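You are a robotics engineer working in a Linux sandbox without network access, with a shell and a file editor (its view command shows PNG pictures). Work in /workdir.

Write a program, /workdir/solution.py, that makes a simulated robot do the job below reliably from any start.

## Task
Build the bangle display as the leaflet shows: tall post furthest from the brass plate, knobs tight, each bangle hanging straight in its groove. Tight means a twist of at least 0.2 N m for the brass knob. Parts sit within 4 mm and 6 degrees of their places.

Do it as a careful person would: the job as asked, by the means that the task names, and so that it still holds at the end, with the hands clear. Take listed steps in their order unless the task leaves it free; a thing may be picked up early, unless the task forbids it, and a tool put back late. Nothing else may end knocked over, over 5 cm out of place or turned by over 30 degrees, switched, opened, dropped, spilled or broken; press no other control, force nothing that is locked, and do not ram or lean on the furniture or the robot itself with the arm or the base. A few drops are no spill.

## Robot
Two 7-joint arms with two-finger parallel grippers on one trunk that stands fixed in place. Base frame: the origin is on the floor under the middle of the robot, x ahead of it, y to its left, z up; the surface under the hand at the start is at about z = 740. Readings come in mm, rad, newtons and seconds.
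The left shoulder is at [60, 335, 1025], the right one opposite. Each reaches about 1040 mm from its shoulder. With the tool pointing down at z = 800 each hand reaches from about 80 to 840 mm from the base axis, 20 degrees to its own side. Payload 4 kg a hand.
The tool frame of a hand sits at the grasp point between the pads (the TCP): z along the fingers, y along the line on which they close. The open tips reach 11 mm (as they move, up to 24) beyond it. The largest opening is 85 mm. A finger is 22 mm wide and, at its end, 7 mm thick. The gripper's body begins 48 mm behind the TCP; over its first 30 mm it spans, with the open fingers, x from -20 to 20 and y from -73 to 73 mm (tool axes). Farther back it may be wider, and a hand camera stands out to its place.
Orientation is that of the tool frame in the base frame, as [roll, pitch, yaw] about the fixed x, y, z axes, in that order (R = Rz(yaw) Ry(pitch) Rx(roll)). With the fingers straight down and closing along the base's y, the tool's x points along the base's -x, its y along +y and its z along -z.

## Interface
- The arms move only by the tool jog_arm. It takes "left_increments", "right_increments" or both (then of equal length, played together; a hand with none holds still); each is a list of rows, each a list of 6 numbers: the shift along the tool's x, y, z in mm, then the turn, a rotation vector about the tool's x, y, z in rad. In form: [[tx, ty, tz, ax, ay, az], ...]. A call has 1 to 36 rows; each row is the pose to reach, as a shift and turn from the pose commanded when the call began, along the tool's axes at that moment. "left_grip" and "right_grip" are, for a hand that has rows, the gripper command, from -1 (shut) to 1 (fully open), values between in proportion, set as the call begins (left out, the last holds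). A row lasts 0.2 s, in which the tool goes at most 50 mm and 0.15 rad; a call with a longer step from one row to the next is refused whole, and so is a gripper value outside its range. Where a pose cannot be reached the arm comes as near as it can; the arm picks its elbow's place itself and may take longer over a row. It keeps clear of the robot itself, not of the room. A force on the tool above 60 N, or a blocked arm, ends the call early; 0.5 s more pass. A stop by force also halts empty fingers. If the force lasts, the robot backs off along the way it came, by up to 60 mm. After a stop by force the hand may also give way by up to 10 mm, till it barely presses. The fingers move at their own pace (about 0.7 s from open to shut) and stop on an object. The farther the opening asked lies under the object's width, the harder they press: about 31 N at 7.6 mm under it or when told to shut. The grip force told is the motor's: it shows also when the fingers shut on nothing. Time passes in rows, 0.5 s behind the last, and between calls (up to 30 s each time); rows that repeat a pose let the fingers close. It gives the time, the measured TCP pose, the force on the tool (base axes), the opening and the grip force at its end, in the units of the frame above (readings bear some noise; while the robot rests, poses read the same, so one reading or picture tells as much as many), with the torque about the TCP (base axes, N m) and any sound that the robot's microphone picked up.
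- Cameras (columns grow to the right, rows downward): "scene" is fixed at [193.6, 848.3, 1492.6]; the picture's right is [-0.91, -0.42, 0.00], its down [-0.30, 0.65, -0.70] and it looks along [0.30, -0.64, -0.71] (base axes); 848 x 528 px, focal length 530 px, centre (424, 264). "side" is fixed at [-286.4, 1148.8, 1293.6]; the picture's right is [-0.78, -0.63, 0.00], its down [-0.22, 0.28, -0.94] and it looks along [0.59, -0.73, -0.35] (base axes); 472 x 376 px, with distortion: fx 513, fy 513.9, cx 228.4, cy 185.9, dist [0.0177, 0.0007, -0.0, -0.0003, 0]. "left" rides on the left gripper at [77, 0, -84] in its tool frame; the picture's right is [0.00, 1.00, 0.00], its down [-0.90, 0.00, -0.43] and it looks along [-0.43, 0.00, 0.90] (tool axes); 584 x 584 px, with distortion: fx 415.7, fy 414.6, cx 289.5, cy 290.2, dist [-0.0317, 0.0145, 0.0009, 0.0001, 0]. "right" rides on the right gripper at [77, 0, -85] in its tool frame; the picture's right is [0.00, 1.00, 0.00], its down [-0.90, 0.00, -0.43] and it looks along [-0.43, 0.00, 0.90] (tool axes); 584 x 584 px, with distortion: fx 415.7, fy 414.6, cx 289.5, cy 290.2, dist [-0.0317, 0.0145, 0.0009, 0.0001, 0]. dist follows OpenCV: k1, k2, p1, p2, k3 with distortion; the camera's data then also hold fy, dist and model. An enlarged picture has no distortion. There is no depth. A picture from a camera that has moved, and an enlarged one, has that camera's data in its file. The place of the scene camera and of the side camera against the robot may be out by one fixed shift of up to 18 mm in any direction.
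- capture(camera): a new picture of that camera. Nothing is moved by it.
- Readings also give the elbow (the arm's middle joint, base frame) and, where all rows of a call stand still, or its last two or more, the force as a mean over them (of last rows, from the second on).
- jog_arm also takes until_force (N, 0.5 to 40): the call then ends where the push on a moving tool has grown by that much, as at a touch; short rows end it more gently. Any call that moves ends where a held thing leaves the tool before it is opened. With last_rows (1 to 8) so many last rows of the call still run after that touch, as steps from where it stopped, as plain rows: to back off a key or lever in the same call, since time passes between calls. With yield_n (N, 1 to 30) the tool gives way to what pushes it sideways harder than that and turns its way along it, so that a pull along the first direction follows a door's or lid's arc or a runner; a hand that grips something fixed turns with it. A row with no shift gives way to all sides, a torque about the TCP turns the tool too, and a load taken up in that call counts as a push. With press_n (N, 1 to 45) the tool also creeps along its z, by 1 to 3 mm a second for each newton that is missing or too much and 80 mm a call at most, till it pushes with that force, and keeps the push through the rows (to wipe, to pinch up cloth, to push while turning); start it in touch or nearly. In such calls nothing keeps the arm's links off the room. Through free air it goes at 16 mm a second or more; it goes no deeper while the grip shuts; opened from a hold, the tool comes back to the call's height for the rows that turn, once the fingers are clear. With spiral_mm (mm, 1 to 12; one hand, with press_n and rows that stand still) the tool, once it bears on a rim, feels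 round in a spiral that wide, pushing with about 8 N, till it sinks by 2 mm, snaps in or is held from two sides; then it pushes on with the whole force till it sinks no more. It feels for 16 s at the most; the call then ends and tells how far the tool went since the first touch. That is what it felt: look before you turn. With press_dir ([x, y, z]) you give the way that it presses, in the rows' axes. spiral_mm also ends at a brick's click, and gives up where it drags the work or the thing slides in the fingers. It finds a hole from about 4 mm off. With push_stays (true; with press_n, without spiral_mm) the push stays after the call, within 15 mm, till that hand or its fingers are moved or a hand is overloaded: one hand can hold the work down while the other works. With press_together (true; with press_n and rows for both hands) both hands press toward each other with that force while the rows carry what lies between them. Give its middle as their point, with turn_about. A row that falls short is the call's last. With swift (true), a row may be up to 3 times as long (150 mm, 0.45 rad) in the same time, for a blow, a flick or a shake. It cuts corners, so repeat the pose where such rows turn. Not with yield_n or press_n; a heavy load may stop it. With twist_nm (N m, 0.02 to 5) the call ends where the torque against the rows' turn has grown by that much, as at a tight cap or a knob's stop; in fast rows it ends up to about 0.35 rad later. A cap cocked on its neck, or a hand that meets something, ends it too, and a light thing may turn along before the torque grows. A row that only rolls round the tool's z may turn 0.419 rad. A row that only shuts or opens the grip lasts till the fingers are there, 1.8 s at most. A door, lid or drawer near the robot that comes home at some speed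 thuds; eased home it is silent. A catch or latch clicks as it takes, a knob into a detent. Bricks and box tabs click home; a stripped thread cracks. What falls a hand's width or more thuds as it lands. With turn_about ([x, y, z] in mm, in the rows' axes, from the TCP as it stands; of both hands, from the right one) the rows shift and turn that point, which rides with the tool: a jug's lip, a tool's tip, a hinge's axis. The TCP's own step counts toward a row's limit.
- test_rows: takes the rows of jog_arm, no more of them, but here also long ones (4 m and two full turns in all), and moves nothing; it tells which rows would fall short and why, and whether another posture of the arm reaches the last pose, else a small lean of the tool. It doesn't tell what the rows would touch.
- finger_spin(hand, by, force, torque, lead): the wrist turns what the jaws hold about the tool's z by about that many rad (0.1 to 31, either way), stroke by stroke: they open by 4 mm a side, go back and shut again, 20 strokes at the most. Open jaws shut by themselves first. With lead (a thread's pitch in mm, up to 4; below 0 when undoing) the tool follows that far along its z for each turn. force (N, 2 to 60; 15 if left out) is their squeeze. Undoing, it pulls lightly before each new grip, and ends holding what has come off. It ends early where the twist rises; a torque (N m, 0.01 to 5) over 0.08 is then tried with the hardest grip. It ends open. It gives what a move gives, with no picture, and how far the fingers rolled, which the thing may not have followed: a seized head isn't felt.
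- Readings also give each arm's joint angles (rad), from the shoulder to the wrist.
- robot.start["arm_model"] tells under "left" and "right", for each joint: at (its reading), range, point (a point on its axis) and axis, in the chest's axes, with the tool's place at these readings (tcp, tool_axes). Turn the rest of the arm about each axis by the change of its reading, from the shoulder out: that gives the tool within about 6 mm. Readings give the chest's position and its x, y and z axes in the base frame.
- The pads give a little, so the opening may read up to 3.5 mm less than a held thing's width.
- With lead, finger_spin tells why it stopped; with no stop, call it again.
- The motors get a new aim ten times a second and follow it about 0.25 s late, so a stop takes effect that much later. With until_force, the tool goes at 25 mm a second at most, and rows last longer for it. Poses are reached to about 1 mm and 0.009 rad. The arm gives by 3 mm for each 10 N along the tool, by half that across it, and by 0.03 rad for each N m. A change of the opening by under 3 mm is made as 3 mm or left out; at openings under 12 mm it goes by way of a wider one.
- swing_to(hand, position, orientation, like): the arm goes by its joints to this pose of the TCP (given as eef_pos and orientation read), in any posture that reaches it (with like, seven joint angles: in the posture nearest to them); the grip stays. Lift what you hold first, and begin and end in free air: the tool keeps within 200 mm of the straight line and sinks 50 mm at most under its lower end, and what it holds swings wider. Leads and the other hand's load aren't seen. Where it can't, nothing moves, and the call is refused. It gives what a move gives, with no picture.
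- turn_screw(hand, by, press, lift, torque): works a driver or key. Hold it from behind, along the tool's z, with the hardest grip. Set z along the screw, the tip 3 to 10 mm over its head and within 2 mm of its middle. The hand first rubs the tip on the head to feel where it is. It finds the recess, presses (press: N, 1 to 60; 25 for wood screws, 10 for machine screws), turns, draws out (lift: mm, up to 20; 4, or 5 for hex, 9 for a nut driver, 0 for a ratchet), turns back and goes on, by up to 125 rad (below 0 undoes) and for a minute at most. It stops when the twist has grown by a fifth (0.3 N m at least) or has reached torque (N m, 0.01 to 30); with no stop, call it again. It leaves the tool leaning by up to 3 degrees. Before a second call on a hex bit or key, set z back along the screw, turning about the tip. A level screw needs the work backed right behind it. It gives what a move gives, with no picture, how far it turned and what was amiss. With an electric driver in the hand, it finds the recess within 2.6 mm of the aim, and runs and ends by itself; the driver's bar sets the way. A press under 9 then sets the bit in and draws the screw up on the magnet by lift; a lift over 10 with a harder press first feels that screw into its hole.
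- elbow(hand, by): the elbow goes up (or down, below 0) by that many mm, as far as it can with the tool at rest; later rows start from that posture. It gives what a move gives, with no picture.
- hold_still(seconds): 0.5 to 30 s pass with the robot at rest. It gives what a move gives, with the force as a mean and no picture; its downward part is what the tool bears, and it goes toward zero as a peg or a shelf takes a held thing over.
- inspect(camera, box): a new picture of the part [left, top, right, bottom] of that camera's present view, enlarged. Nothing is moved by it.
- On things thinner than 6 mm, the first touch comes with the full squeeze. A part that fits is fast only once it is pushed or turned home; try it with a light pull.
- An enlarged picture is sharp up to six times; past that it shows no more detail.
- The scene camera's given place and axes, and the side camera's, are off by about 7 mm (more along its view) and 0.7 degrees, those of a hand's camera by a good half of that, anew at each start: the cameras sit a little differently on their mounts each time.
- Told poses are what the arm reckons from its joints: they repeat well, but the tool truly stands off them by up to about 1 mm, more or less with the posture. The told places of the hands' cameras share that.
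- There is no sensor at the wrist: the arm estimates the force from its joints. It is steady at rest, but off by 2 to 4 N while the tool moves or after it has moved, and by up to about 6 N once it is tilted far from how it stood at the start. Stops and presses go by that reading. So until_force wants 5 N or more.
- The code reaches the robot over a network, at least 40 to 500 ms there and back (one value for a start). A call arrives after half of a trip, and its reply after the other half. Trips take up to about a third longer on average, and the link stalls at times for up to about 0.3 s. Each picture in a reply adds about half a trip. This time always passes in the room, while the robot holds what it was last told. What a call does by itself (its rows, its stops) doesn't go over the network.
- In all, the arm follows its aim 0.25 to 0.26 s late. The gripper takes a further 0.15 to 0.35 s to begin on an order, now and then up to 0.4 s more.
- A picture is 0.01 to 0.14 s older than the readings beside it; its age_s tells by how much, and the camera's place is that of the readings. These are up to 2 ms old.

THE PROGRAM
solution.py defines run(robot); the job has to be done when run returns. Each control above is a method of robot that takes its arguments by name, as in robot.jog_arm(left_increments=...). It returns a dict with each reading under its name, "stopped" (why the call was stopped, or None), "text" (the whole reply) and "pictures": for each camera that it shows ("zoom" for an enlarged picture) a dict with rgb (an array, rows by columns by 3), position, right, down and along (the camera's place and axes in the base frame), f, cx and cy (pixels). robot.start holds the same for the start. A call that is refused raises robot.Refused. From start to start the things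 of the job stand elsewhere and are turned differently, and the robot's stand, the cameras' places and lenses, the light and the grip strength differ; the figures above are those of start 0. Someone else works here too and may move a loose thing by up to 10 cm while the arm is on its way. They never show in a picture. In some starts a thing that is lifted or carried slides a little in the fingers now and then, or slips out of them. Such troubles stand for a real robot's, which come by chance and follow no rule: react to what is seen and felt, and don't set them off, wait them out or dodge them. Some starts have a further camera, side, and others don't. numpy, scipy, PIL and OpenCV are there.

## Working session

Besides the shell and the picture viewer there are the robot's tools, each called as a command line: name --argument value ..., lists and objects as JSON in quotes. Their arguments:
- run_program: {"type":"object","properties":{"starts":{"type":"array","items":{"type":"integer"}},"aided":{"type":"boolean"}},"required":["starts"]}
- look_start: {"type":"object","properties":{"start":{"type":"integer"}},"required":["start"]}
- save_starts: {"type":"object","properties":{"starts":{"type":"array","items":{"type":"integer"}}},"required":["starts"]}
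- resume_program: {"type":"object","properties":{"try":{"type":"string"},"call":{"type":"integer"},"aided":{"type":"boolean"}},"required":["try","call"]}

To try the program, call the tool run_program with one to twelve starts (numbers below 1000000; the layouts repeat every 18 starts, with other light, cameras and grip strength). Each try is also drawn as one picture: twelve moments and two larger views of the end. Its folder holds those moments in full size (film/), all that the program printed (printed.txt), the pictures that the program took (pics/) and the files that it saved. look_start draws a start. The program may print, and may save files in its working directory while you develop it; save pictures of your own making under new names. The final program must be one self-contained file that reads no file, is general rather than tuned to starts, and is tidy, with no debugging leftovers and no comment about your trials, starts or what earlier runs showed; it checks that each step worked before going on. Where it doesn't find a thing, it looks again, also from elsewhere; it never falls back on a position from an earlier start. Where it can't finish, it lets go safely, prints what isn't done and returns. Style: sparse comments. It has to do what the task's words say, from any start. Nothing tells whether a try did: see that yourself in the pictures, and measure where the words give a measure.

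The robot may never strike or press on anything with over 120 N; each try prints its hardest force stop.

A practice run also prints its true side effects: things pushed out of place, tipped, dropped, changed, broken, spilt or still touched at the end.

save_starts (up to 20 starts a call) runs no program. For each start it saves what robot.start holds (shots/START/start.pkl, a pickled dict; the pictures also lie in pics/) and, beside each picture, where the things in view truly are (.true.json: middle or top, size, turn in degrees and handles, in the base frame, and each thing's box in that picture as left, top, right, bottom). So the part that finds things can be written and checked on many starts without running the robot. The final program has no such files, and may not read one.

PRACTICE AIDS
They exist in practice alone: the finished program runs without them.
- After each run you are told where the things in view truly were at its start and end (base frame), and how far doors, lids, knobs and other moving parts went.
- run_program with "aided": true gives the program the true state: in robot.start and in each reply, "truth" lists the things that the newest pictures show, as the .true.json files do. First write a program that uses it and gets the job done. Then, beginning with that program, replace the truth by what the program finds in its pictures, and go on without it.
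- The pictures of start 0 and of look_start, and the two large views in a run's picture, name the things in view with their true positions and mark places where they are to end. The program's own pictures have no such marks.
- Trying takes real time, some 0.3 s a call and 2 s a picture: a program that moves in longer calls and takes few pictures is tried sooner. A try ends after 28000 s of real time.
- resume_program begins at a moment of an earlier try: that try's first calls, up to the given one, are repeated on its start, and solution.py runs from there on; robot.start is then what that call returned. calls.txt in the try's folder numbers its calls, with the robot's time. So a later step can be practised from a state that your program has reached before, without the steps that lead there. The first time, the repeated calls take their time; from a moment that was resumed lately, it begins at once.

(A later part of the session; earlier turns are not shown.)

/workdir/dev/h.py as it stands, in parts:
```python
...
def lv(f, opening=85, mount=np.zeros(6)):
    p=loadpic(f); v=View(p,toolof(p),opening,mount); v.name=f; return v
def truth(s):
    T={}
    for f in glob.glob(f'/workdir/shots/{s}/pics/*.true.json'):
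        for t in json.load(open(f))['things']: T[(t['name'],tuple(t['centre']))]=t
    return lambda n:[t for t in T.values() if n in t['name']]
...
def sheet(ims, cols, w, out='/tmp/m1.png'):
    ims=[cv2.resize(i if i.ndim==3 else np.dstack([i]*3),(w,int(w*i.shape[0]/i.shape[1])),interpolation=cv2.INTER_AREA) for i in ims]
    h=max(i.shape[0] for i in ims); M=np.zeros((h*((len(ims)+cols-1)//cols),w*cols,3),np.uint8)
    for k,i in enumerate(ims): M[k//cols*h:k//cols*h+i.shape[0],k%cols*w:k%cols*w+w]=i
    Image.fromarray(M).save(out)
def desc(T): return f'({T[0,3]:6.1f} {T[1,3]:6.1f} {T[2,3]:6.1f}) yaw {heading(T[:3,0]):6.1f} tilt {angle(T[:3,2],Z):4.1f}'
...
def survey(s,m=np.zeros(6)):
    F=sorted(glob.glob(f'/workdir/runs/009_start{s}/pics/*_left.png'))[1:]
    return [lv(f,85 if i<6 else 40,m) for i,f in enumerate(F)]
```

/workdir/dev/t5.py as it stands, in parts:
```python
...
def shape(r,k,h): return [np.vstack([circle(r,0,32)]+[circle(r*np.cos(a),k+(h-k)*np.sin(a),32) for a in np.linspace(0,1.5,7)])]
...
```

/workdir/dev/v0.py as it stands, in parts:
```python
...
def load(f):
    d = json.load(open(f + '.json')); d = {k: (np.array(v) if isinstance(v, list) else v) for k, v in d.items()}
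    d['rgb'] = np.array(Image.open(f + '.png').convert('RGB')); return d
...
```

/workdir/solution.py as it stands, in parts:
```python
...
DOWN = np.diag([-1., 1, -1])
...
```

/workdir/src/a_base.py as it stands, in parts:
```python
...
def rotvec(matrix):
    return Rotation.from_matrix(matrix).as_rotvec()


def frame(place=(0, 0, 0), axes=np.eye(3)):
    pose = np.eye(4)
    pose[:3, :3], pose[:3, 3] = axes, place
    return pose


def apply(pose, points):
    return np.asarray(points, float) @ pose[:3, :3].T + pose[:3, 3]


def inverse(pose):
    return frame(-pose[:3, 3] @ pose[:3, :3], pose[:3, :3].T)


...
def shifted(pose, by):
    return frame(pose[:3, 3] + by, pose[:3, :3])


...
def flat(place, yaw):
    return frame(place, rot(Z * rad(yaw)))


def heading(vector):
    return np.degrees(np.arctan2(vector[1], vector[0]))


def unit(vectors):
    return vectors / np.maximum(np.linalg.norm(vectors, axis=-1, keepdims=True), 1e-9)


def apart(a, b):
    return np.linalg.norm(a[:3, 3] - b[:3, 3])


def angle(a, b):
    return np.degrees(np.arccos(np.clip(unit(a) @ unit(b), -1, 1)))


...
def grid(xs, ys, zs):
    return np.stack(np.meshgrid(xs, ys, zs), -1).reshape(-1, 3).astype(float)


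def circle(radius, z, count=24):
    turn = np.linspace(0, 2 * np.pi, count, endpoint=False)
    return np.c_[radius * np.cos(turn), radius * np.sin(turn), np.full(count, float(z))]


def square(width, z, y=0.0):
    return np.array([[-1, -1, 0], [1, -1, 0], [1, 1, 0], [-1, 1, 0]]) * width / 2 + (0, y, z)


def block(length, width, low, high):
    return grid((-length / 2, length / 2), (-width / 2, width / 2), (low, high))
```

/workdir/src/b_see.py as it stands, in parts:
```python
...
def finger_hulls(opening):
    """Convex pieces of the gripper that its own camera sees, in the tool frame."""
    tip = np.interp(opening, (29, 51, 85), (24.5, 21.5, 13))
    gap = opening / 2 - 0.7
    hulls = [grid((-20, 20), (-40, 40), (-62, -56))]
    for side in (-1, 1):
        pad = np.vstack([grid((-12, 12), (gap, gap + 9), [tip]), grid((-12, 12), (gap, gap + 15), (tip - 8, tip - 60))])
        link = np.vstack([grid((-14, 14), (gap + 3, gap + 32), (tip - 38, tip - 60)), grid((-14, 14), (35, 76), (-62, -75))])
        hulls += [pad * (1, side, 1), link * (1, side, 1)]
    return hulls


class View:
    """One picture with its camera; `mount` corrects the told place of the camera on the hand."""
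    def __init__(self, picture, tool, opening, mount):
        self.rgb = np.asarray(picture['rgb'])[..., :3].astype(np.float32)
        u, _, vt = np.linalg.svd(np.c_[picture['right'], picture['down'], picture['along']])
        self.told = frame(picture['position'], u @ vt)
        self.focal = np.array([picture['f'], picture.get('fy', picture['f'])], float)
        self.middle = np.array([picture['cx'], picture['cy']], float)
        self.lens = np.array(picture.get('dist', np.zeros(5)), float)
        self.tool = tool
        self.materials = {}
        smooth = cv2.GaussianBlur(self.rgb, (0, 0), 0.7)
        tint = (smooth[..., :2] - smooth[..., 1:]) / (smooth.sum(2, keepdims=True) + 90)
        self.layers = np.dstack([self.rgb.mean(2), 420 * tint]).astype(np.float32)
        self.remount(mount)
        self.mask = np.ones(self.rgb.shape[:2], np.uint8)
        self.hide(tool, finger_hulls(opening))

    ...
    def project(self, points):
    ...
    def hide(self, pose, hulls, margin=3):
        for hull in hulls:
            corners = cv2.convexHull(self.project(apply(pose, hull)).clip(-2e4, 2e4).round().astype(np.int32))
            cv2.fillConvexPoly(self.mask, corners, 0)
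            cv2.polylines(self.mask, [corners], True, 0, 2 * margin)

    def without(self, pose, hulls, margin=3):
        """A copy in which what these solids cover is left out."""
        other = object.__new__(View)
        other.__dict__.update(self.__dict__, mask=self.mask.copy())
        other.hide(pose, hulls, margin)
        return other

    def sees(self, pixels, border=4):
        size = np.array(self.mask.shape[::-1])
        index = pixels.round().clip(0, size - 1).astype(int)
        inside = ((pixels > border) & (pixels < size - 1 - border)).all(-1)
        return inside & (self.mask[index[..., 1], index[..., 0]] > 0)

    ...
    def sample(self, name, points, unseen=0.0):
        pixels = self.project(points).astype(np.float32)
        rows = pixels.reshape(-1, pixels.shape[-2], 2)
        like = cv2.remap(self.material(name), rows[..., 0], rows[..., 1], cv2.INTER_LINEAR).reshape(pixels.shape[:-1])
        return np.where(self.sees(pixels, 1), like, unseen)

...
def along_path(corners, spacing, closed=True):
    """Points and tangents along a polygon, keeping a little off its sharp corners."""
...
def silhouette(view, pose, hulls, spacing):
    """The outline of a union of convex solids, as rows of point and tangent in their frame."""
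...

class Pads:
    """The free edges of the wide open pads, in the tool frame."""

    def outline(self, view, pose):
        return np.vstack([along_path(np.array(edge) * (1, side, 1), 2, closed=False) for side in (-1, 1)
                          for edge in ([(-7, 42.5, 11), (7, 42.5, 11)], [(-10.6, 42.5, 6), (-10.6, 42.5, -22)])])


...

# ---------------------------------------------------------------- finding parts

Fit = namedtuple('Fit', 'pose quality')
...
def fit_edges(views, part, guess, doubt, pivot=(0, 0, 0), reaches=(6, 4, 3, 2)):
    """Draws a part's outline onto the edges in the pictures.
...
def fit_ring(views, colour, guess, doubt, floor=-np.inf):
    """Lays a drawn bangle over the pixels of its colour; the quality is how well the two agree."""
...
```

View /tmp/m1.png

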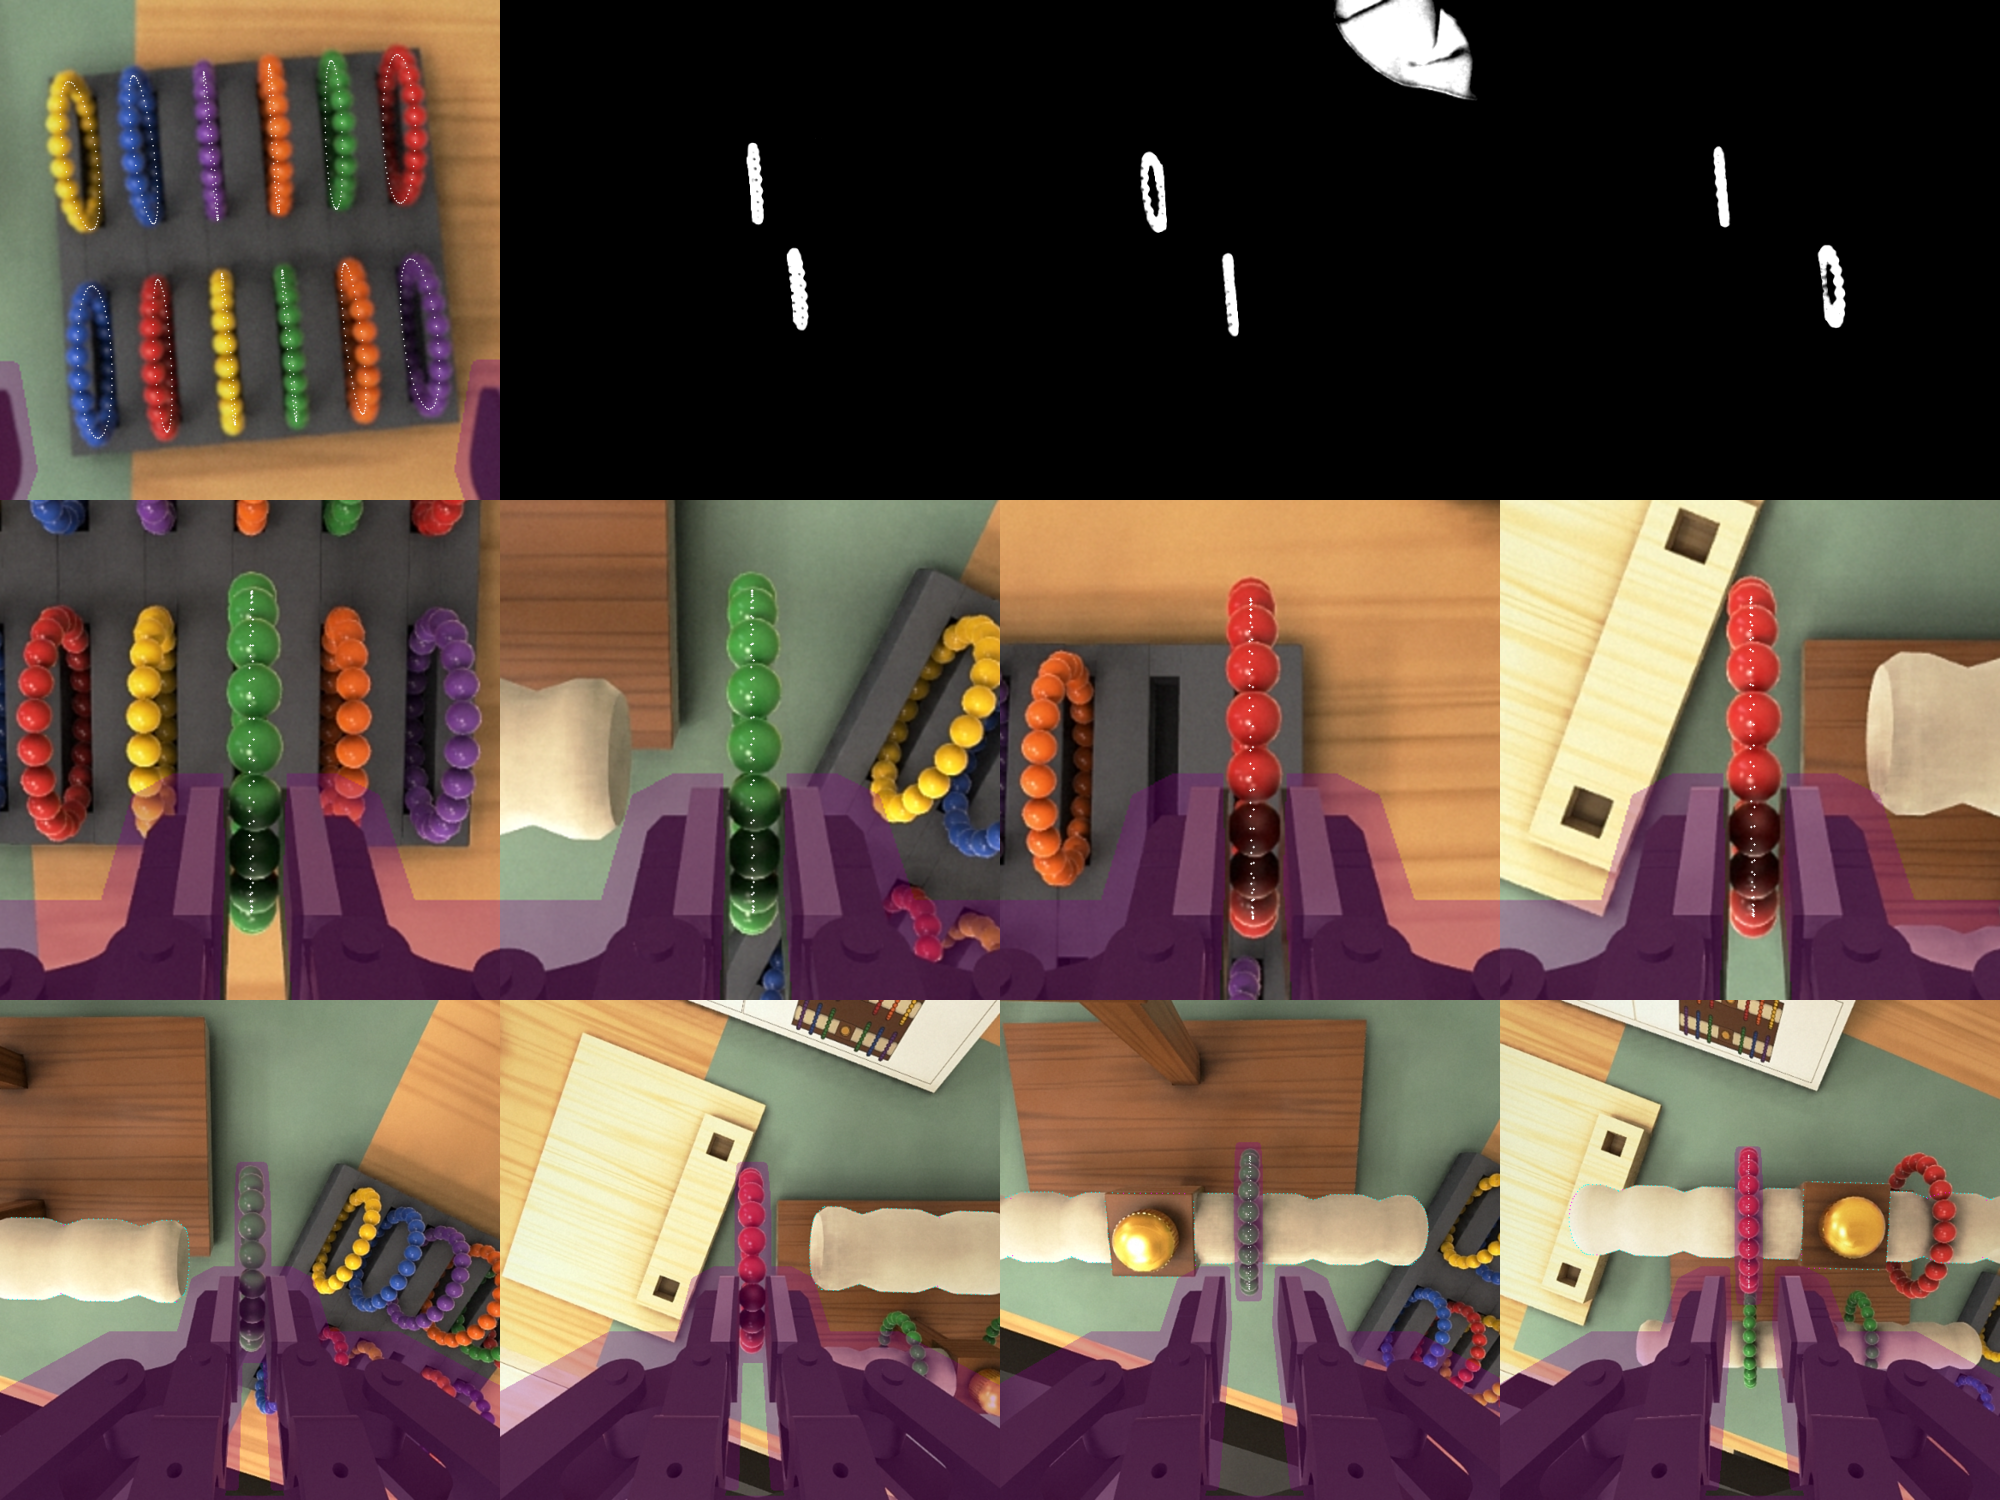

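```bash
cd /workdir/src; python3 - <<'E'
s=open('b_see.py').read()
a=s.index("class Pads:"); b=s.index("# ---------------------------------------------------------------- finding parts")
new='''def balls(centres, radius):
    return np.c_[centres, np.broadcast_to(radius, len(centres))]


def turns(axis, degrees):
    return [frame(axes=rot(axis * rad(d))) for d in degrees]


class Pads:
    """The free edges of the wide open pads, in the tool frame."""

    def outline(self, view, pose):
        return np.vstack([along_path(np.array(edge) * (1, side, 1), 2, closed=False) for side in (-1, 1)
                          for edge in ([(-7, 42.5, 11), (7, 42.5, 11)], [(-10.6, 42.5, 6), (-10.6, 42.5, -22)])])


class Plinth:
    """Its frame is in the middle of its top, x along its length."""
    hulls = [block(*PLINTH[:2], -PLINTH[2], 0)]
    marks = [('wood', grid(np.linspace(-120, 120, 9), (-70, -35, 0, 35, 70), [0]), 1.0),
             ('wood', along_path(square(2, 0) * (152, 102, 0), 25)[:, :3], -1.0),
             ('dark', grid((-4, 4), (-52, -44, 44, 52), [0]), 0.1)]

    def outline(self, view, pose):
        sockets = [along_path(square(SOCKET_WIDTH, 0, side * SOCKET_Y), 3.5) for side in (-1, 1)]
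        return np.vstack([silhouette(view, pose, self.hulls, [7])] + sockets)


class Socket:
    def outline(self, view, pose):
        return along_path(square(SOCKET_WIDTH, 0), 1.0)


# Every part that is handled has: hulls (what it hides), balls (the room it takes), marks (its materials),
# likes (turns that leave it as it is), held (its pose in the tool frame), and the jaws' width on it,
# their opening round it, how far they reach over it, and from how far it is looked at.

class Post:
    """Its frame is in the middle of its foot."""
    likes = turns(Z, range(0, 360, 90))
    width, opening, overlap, standoff = TENON_WIDTH, 36.0, 44.0, 66.0

    def __init__(self, length):
        self.length = length
        neck = length + TENON_LENGTH
        self.top = neck + STUD_LENGTH
        self.held = frame((0, 0, length + 26), DOWN)
        self.stud = np.vstack([circle(2.9, neck + 2, 12), circle(2.9, self.top - 0.5, 12)])
        tenon = np.vstack([block(TENON_WIDTH, TENON_WIDTH, length, neck - 2), square(TENON_WIDTH - 2, neck)])
        self.hulls = [block(POST_WIDTH, POST_WIDTH, 0, length), tenon, self.stud]
        levels = np.arange(12, self.top, 12)
        self.balls = balls(grid([0], [0], levels), np.interp(levels, (length - 10, length, neck), (13, 10, 6)))
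        levels = np.linspace(SOCKET_DEPTH + 5, length, 7)
        self.marks = [('wood', grid([0], [0], np.r_[levels, neck - 12]), 1.0),
                      ('wood', np.vstack([circle(24, z, 6) for z in levels[::2]]), -0.6),
                      ('wood', grid([0], [0], (self.top + 12, self.top + 24)), -0.2),
                      ('brass', grid([0], [0], (self.top - 5, self.top - 1)), 0.35)]

    def outline(self, view, pose):
        body = block(POST_WIDTH, POST_WIDTH, SOCKET_DEPTH - 0.5, self.length)
        return np.vstack([silhouette(view, pose, [body, self.hulls[1]], [4, 1.5]), silhouette(view, pose, [self.stud], [1.5])])

    def locate(self, view, guess):
        return fit_edges([view], self, guess, (4, 4, 1, 0.2, 0.2, 1.5))

    def in_hand(self, view, guess, doubt=1.0):
        grip = apply(inverse(guess), view.tool[:3, 3])
        return fit_edges([view], FreePost(self), guess, doubt * np.array([3, 0.4, 3, 0.3, 2, 0.7]), pivot=grip)


class FreePost:
    """A post with its foot in sight."""

    def __init__(self, post):
        self.post = post

    def outline(self, view, pose):
        rows = silhouette(view, pose, self.post.hulls[:1], [1.2])
        rows = rows[((rows[:, 2] < 1) | (np.arange(len(rows)) % 3 == 0)) & (rows[:, 2] < self.post.length - 3)]
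        return np.vstack([rows, silhouette(view, pose, [self.post.stud], [1])])


class Bar:
    """Its frame is in the middle of the hub, x along the bar and z along the hole."""
    likes = turns(Z, (0, 180))
    width, opening, overlap, standoff = HUB[1], 52.0, 30.0, 110.0
    held = frame((0, 0, 12.5), DOWN)
    profile = np.array([(HUB[0] / 2, BAR_RADIUS)]
                       + [step for g in GROOVES for step in ((g - 9, BAR_RADIUS), (g, GROOVE_RADIUS), (g + 9, BAR_RADIUS))]
                       + [(BAR_END - 3, BAR_RADIUS), (BAR_END, BAR_RADIUS - 3)])
    hub = block(*HUB[:2], -HUB[2] / 2, HUB[2] / 2)
    hulls = [hub] + [np.vstack([circle(BAR_RADIUS, x, 16) for x in ends])[:, ::-1]
                     for ends in ((HUB[0] / 2, BAR_END), (-HUB[0] / 2, -BAR_END))]
    balls = np.vstack([balls(grid(np.arange(-117, 118, 13), [0], [0]), 18.5), balls(block(22, 22, -9, 9), 11)])
    marks = [('wood', np.delete(grid((-14, 0, 14), (-14, 0, 14), [18]), 4, 0), 1.0),
             ('dark', grid([0], [0], [18]), 0.15),
             ('velvet', grid(np.r_[-120:-25:15, 30:125:15], (-7, 7), [10]), 1.0),
             ('velvet', grid(np.r_[-120:-25:30, 30:125:30], (-27, 27), [0]), -0.3),
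             ('wood', grid((-34, 34), (-8, 8), [10]), -0.5)]

    def outline(self, view, pose):
        eye = apply(inverse(pose), view.eye)
        facing, distance = np.arctan2(eye[2], eye[1]), np.hypot(eye[1], eye[2])
        xs = np.arange(HUB[0] / 2 + 4.5, BAR_END - 4, 2.0)
        radii = np.interp(xs, *self.profile.T)
        slopes = (np.interp(xs + 0.1, *self.profile.T) - radii) / 0.1
        rows = []
        for side in (-1, 1):
            spread = np.arccos(np.clip((radii + slopes * (side * eye[0] - xs)) / distance, -1, 1))
            for turn in (facing - spread, facing + spread):
                out = np.c_[np.zeros(len(xs)), np.cos(turn), np.sin(turn)]
                points = side * xs[:, None] * X + radii[:, None] * out
                rows.append(np.hstack([points, unit(side * X + slopes[:, None] * out)])[abs(side * eye[0] - xs) < 1.4 * distance])
            cap = np.vstack([circle(r, side * x) for x, r in self.profile[-3:]])[:, ::-1]
            end = silhouette(view, pose, [cap], [2])
            rows.append(end[side * end[:, 0] > BAR_END - 3.5])
        rows = np.vstack(rows)
        rows = rows[view.without(pose, [self.hub]).sees(view.project(apply(pose, rows[:, :3])))]
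        return np.vstack([rows, along_path(square(HUB[0], HUB[2] / 2), 2), along_path(square(TENON_WIDTH + 0.7, HUB[2] / 2), 1.5)])

    def locate(self, view, guess):
        return fit_edges([view], self, guess, (4, 4, 3, 3, 1, 2))

    def in_hand(self, view, guess, doubt=1.0):
        grip = apply(inverse(guess), view.tool[:3, 3])
        return fit_edges([view], self, guess, doubt * np.array([3, 0.3, 2, 0.3, 2.5, 0.3]), pivot=grip)


class Knob:
    """Its frame is in the middle of its underside."""
    likes = turns(Z, range(0, 360, 15))
    width, opening, overlap, standoff = 25.0, 38.0, 20.0, 60.0
    held = frame((0, 0, 26), DOWN)
    hulls = [np.vstack([circle(KNOB_RADIUS, 0, 32)] + [circle(KNOB_RADIUS * np.cos(a), KNURL + (KNOB_HEIGHT - KNURL) * np.sin(a), 32)
                                                       for a in np.linspace(0, 1.5, 7)])]
    balls = balls([(0, 0, 9)], 14)
    marks = [('brass', np.vstack([circle(6, 12, 8), circle(10, 12, 12)]), 1.0), ('brass', circle(21, 10, 16), -1.0)]

    def outline(self, view, pose):
        return silhouette(view, pose, self.hulls, [1.2])

    def locate(self, view, guess):
        return fit_edges([view], self, guess, (4, 4, 0.4, 0.1, 0.1, 0.01))

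    def in_hand(self, view, guess, doubt=1.0):
        return fit_edges([view], self, guess, doubt * np.array([2.5, 0.3, 2, 0.1, 0.5, 0.01]))


class Ring:
    """A bangle; its frame is in its middle, x along its axis."""
    likes = [flip @ turn for flip in turns(Z, (0, 180)) for turn in turns(X, range(0, 360, 5))]
    width, opening, overlap, standoff = 2 * BEAD_RADIUS, 20.0, 13.0, 60.0
    held = frame((0, 0, 53), np.c_[Y, X, -Z])
    line = circle(RING_RADIUS, 0, 60)[:, ::-1]
    hulls = [np.vstack([circle(RING_RADIUS + BEAD_RADIUS * np.cos(a) - 0.15, BEAD_RADIUS * np.sin(a), 60)
                        for a in np.linspace(-np.pi / 2, np.pi / 2, 11)])[:, ::-1]]
    balls = balls(line[::3], 6)

    def __init__(self, colour):
        self.colour = colour
        arc = self.line[::3][self.line[::3, 2] > -1]
        self.marks = [(colour, arc, 1.0), (colour, np.vstack([arc + 13 * X, arc - 13 * X]), -1.0),
                      (colour, grid([0], (-52, 52), [0]), -0.3)]

    def outline(self, view, pose):
        """Seen edge-on, the two ends of the row of beads."""
        rows = silhouette(view, pose, self.hulls, [0.5])
        return rows[abs(rows[:, 3]) > 0.6]

    def locate(self, view, guess):
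        rough = fit_ring([view], self.colour, guess, (3, 3, 0, 0, 1, 2))
        ends = fit_edges([view], self, rough.pose, (0.2, 2.5, 0.3, 0.01, 0.01, 0.01))
        return Fit(ends.pose if ends.quality > 0.5 else rough.pose, rough.quality)

    def in_hand(self, view, guess, doubt=1.0):
        rough = fit_ring([view], self.colour, guess, (0.7, 4 * doubt, 0, 0, 0, 0.7))
        ends = fit_edges([view], self, rough.pose, (0.3, 3 * doubt, 3 * doubt, 0.01, 0.01, 0.01))
        return Fit(ends.pose if ends.quality > 0.5 else rough.pose, rough.quality)


'''
s=s[:a]+new+s[b:]
s=s.replace("    gap = opening / 2 - 0.7\n","    gap = opening / 2 + 0.3\n").replace("self.hide(tool, finger_hulls(opening))","self.hide(tool, finger_hulls(opening), 1)")
open('b_see.py','w').write(s)
E
cat > c_arm.py <<'E'
# ---------------------------------------------------------------- the arm

class Trouble(Exception):
    """A step that did not work out."""


class Dropped(Trouble):
    """The hand has lost what it held."""


def hand_pose(place, yaw, lean=0.0):
    """Fingers down. At yaw 0 the camera is on the robot's side; a lean takes the wrist away from that side."""
    return frame(place, rot(Z * rad(yaw)) @ rot(Y * rad(lean)) @ DOWN)


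def backed(tool, distance):
    return tool @ frame((0, 0, -distance))


def hand_balls(opening):
    tip = np.interp(opening, (29, 51, 85), (24, 21, 11))
    gap = opening / 2
    finger = np.vstack([balls(grid((-7, 0, 7), [gap + 4], [tip - 4]), 4), balls(grid((-5, 5), [gap + 6.5], tip - np.r_[13, 24, 35]), 7),
                        [(0, gap + 19, tip - 50, 14), (0, gap / 2 + 40, -50, 14), (0, 55, -72, 16)]])
    body = [(0, 0, -72, 25), (0, 0, -105, 40), (0, 0, -150, 45), (0, 0, -200, 46), (0, 0, -250, 46), (0, 0, -300, 50),
            (84, 0, -104, 21), (56, 0, -112, 20), (-44, 0, -106, 22), (58, -25, -160, 27), (58, 25, -160, 27)]
    return np.vstack([finger, finger * (1, -1, 1, 1), body])


def posture(start, hand, angles):
    """The tool's pose and the joints' places at these joint angles."""
    model = start['arm_model'][hand]
    link = frame(start['chest position'], np.array(start['chest axes']).T)
    places = []
    for point, axis, home, value in zip(np.array(model['point']), np.array(model['axis']), model['at'], angles):
        places.append(apply(link, point))
        turn = rot(unit(axis) * (value - home))
        link = link @ frame(point - turn @ point, turn)
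    return link @ frame(model['tcp'], np.array(model['tool_axes']).T), places


class Arm:
    """The left arm. `aim` follows the commanded pose, since the rows of a move count from it."""

    def __init__(self, robot):
        self.robot = robot
        self.state = dict(robot.start)
        self.aim = self.pose
        self.mount = np.zeros(6)
        self.holding = None
        tool, joints = posture(robot.start, 'left', np.zeros(7))
        self.shoulder = joints[1]
        self.links = np.linalg.norm(np.diff([joints[1], joints[3], joints[5], tool[:3, 3]], axis=0), axis=1)

    @property
    def pose(self):
        return frame(self.state['left_eef_pos'], Rotation.from_euler('xyz', self.state['left_orientation']).as_matrix())

    @property
    def opening(self):
        return self.state['left_opening']

    def call(self, control, **arguments):
        try:
            reply = getattr(self.robot, control)(**arguments)
        except self.robot.Refused as refusal:
            raise Trouble(f'{control} was refused: {refusal}')
        self.state.update(reply)
        if reply.get('stopped'):
            self.aim = self.pose
        if self.holding and self.opening < self.holding - 5:
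            self.holding = None
            raise Dropped('it slipped out of the fingers')
        return reply

    def elbow_for(self, tool):
        """Where the elbow is at its highest for this pose, or None if the pose is out of reach."""
        upper, fore, hand = self.links
        wrist = apply(tool, (0, 0, -hand))
        span = np.linalg.norm(wrist - self.shoulder)
        if not 270 < span < upper + fore - 10:
            return None
        out = (wrist - self.shoulder) / span
        along = (upper ** 2 - fore ** 2 + span ** 2) / (2 * span)
        elbow = self.shoulder + along * out + np.sqrt(upper ** 2 - along ** 2) * unit(Z - out[2] * out)
        return elbow if angle(wrist - elbow, tool[:3, 2]) < 113 else None

    def split(self, tool):
        """The wrist's roll, counted from its stop, the yaw that it gives, and the lean that is left."""
        _, _, z, w = Rotation.from_matrix(tool[:3, :3] @ DOWN).as_quat()
        bearing = heading(tool[:3, 3] - self.shoulder)
        roll = (np.degrees(2 * np.arctan2(z, w)) - bearing) % 360
        return roll, bearing + roll, rotvec(rot(-Z * rad(bearing + roll)) @ tool[:3, :3] @ DOWN)

    def reaches(self, *tools):
        return all(self.elbow_for(tool) is not None and 18 < self.split(tool)[0] < 342 for tool in tools)

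    def line(self, start, goal, pace, turn=0.13):
        """Poses on the straight way, eased at both ends; the wrist never rolls through its stop."""
        (_, yaw, lean), (_, last_yaw, last_lean) = self.split(start), self.split(goal)
        count = np.ceil(max(apart(start, goal) / pace, (rad(abs(last_yaw - yaw)) + np.linalg.norm(last_lean - lean)) / turn, 1))
        shares = np.arange(1, count + 1) / count if count < 3 or pace < 10 else np.r_[np.arange(0.5, count), count] / count
        return [frame(start[:3, 3] + t * (goal[:3, 3] - start[:3, 3]),
                      rot(Z * rad(yaw + t * (last_yaw - yaw))) @ rot(lean + t * (last_lean - lean)) @ DOWN) for t in shares]

    def move(self, *goals, pace=45.0, opening=None, **options):
        """Straight moves from goal to goal; tells why they were stopped, if they were."""
        path = []
        for start, goal in zip((self.aim,) + goals, goals):
            path += self.line(start, goal, pace) + [goal] * (not options)
        if opening is not None:
            options['left_grip'] = opening / 42.5 - 1
        while path:
            rows = []
            while path and len(rows) < 36 and (not rows or np.linalg.norm(rows[-1][3:]) < 2.6):
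                last = path.pop(0)
                step = inverse(self.aim) @ last
                rows.append(np.r_[step[:3, 3], rotvec(step[:3, :3])].tolist())
            self.aim = last
            stopped = self.call('jog_arm', left_increments=rows, **options).get('stopped')
            if stopped:
                return stopped
        return None

    def travel(self, *goals, **options):
        """A move through free air, which has to arrive."""
        for _ in range(2):
            stopped = self.move(*goals, **options)
            if stopped:
                self.rest()
                raise Trouble(f'the arm was stopped: {stopped}')
            off = inverse(self.aim) @ self.pose
            if np.linalg.norm(off[:3, 3]) < 2 and np.linalg.norm(rotvec(off[:3, :3])) < 0.015:
                return
            self.aim, goals = self.pose, goals[-1:]
        if apart(self.pose, goals[-1]) > 8:
            raise Trouble('the arm fell short of its goal')

    def align(self, goal, point=(0, 0, 0), within=0.5):
        """Brings a point that rides with the tool to where this pose would have it."""
        for _ in range(4):
            error = apply(goal, point) - apply(self.pose, point)
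            if np.linalg.norm(error * (1, 1, 0.4)) < within:
                return
            self.move(shifted(self.aim, error))

    def feel(self, *shifts, pace=5.0, force=7):
        """Shifts that end at a touch; tells whether there was one."""
        return bool(self.move(*(shifted(self.aim, by) for by in np.cumsum(shifts, axis=0)), pace=pace, until_force=force))

    def rest(self, rows=2, **options):
        return self.call('jog_arm', left_increments=[[0.0] * 6] * rows, **options)

    def press(self, force, **options):
        self.rest(4, press_n=force, **options)
        self.aim = self.pose

    def roll(self, by, sink=0.0, **options):
        count = int(np.ceil(abs(by) / 0.41))
        rows = [[0, 0, sink * k / count, 0, 0, by * k / count] for k in range(1, count + 1)]
        self.aim = self.aim @ frame((0, 0, sink), rot(Z * by))
        return self.call('jog_arm', left_increments=rows, **options).get('stopped')

    def grip(self, opening):
        self.holding = None
        self.rest(1, left_grip=opening / 42.5 - 1)

    def raise_elbow(self):
        best = self.elbow_for(self.pose)
        if best is not None and best[2] - self.state['left_elbow'][2] > 40:
            self.call('elbow', hand='left', by=float(best[2] - self.state['left_elbow'][2]))

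    def look(self):
        picture = self.call('capture', camera='left')['pictures']['left']
        return View(picture, self.pose, self.opening, self.mount)

    def zoom(self, view, points):
        """An enlarged picture round these points of the present view."""
        pixels = view.project(points)
        half = max(49, np.ptp(pixels, axis=0).max() / 2 + 12)
        middle = np.clip((pixels.min(0) + pixels.max(0)) / 2, half, np.array(view.mask.shape[::-1]) - half)
        box = np.r_[middle - half, middle + half].round().astype(int).tolist()
        return View(self.call('inspect', camera='left', box=box)['pictures']['zoom'], self.pose, self.opening, self.mount)

    def park_other(self):
        """Folds the right arm up, out of the way."""
        angles = [0.0, -0.6, 0.0, 1.2, 0.0, 1.5, float(self.state['right_joint angles'][6])]
        tool, _ = posture(self.robot.start, 'right', angles)
        self.call('swing_to', hand='right', position=tool[:3, 3].tolist(), like=angles,
                  orientation=Rotation.from_matrix(tool[:3, :3]).as_euler('xyz').tolist())


E
cd ../dev; cat > t8.py <<'E'
from h import *
import pickle; M=pickle.load(open('mounts.pkl','rb'))
m=np.load('m0.npy'); d='../runs/007_start0/pics/'
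for n,col in (('134','green'),('138','green'),('155','green'),('159','green'),('176','red'),('197','red'),('201','red')):
    v=lv(d+n+'_left',10,m); R=Ring(col)
    for dz,dx in ((0,0),(5,-6)):
        f=R.in_hand(v,v.tool@R.held@frame((0,dx,dz))); T=inverse(v.tool)@f.pose; print(n,T[:3,3],T[:3,0],round(f.quality,2),end=' | ')
    print()
for n,col,c in (('129','green',(367.4,-142.6)),('192','red',(469.4,-210.6))):
    v=lv(d+n+'_left',20,m); R=Ring(col)
    for dd in (0,4): f=R.locate(v,flat((c[0]+dd,c[1]-dd,786.3),-92+dd)); print(desc(f.pose),round(f.quality,2))
ims=[]
for s in S:
    v=survey(s,M[s])[0]; g=truth(s)('plinth')[0]
    p=fit_edges([v],Plinth(),flat((*g['centre'][:2],770.7),g['yaw']),(3,3,.3,.01,.01,2)).pose
    P=grid(np.arange(-130,130,.5),[-80],np.arange(5,-35,-.5)).reshape(520,80,3).transpose(1,0,2)
    uv=v.project(apply(p,P)).astype(np.float32); ims.append(cv2.remap(v.rgb,uv[...,0],uv[...,1],1).astype(np.uint8))
    print(s,v.sample('brass',apply(p,grid(np.arange(-35,36,5),[-80],(-18,-15,-12)))).mean().round(2),end='; ')
sheet(ims,2,780)
E
python3 t8.py
```

```text
134 [-1.87 -0.4  60.94] [-0.  1.  0.] 0.75 | 134 [ 1.46 -0.6  42.83] [-0.  1. -0.] 0.71 | 
138 [-2.37 -0.24 60.9 ] [0. 1. 0.] 0.75 | 138 [ 1.26 -0.32 48.  ] [ 0.  1. -0.] 0.72 | 
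155 [-2.51 -0.5  60.25] [-0.  1.  0.] 0.74 | 155 [-0.76 -0.76 52.08] [-0.  1. -0.] 0.7 | 
159 [-2.56 -0.31 60.24] [0. 1. 0.] 0.77 | 159 [ 0.45 -0.61 46.15] [0. 1. 0.] 0.73 | 
176 [-2.8  -0.89 60.65] [0.01 1.   0.  ] 0.82 | 176 [ 0.65 -0.74 48.  ] [ 0.01  1.   -0.  ] 0.78 | 
197 [-3.14 -0.3  60.61] [0. 1. 0.] 0.79 | 197 [-1.21 -0.55 51.7 ] [ 0.  1. -0.] 0.75 | 
201 [-2.79 -0.15 61.11] [0. 1. 0.] 0.77 | 201 [ 4.06 -0.16 53.48] [0. 1. 0.] 0.72 | 
( 366.5 -141.7  786.2) yaw  -92.0 tilt  0.2 0.89
( 368.7 -141.8  786.3) yaw  -91.8 tilt  0.4 0.88
( 471.4 -209.2  786.4) yaw  -91.7 tilt  0.1 0.93
( 471.3 -209.2  786.4) yaw  -91.3 tilt  0.2 0.93
1 0.79; 3 0.48; 4 0.06; 5 0.15; 6 0.89; 7 0.03; 8 0.79; 11 0.17; 13 0.38; 14 0.33; 
```

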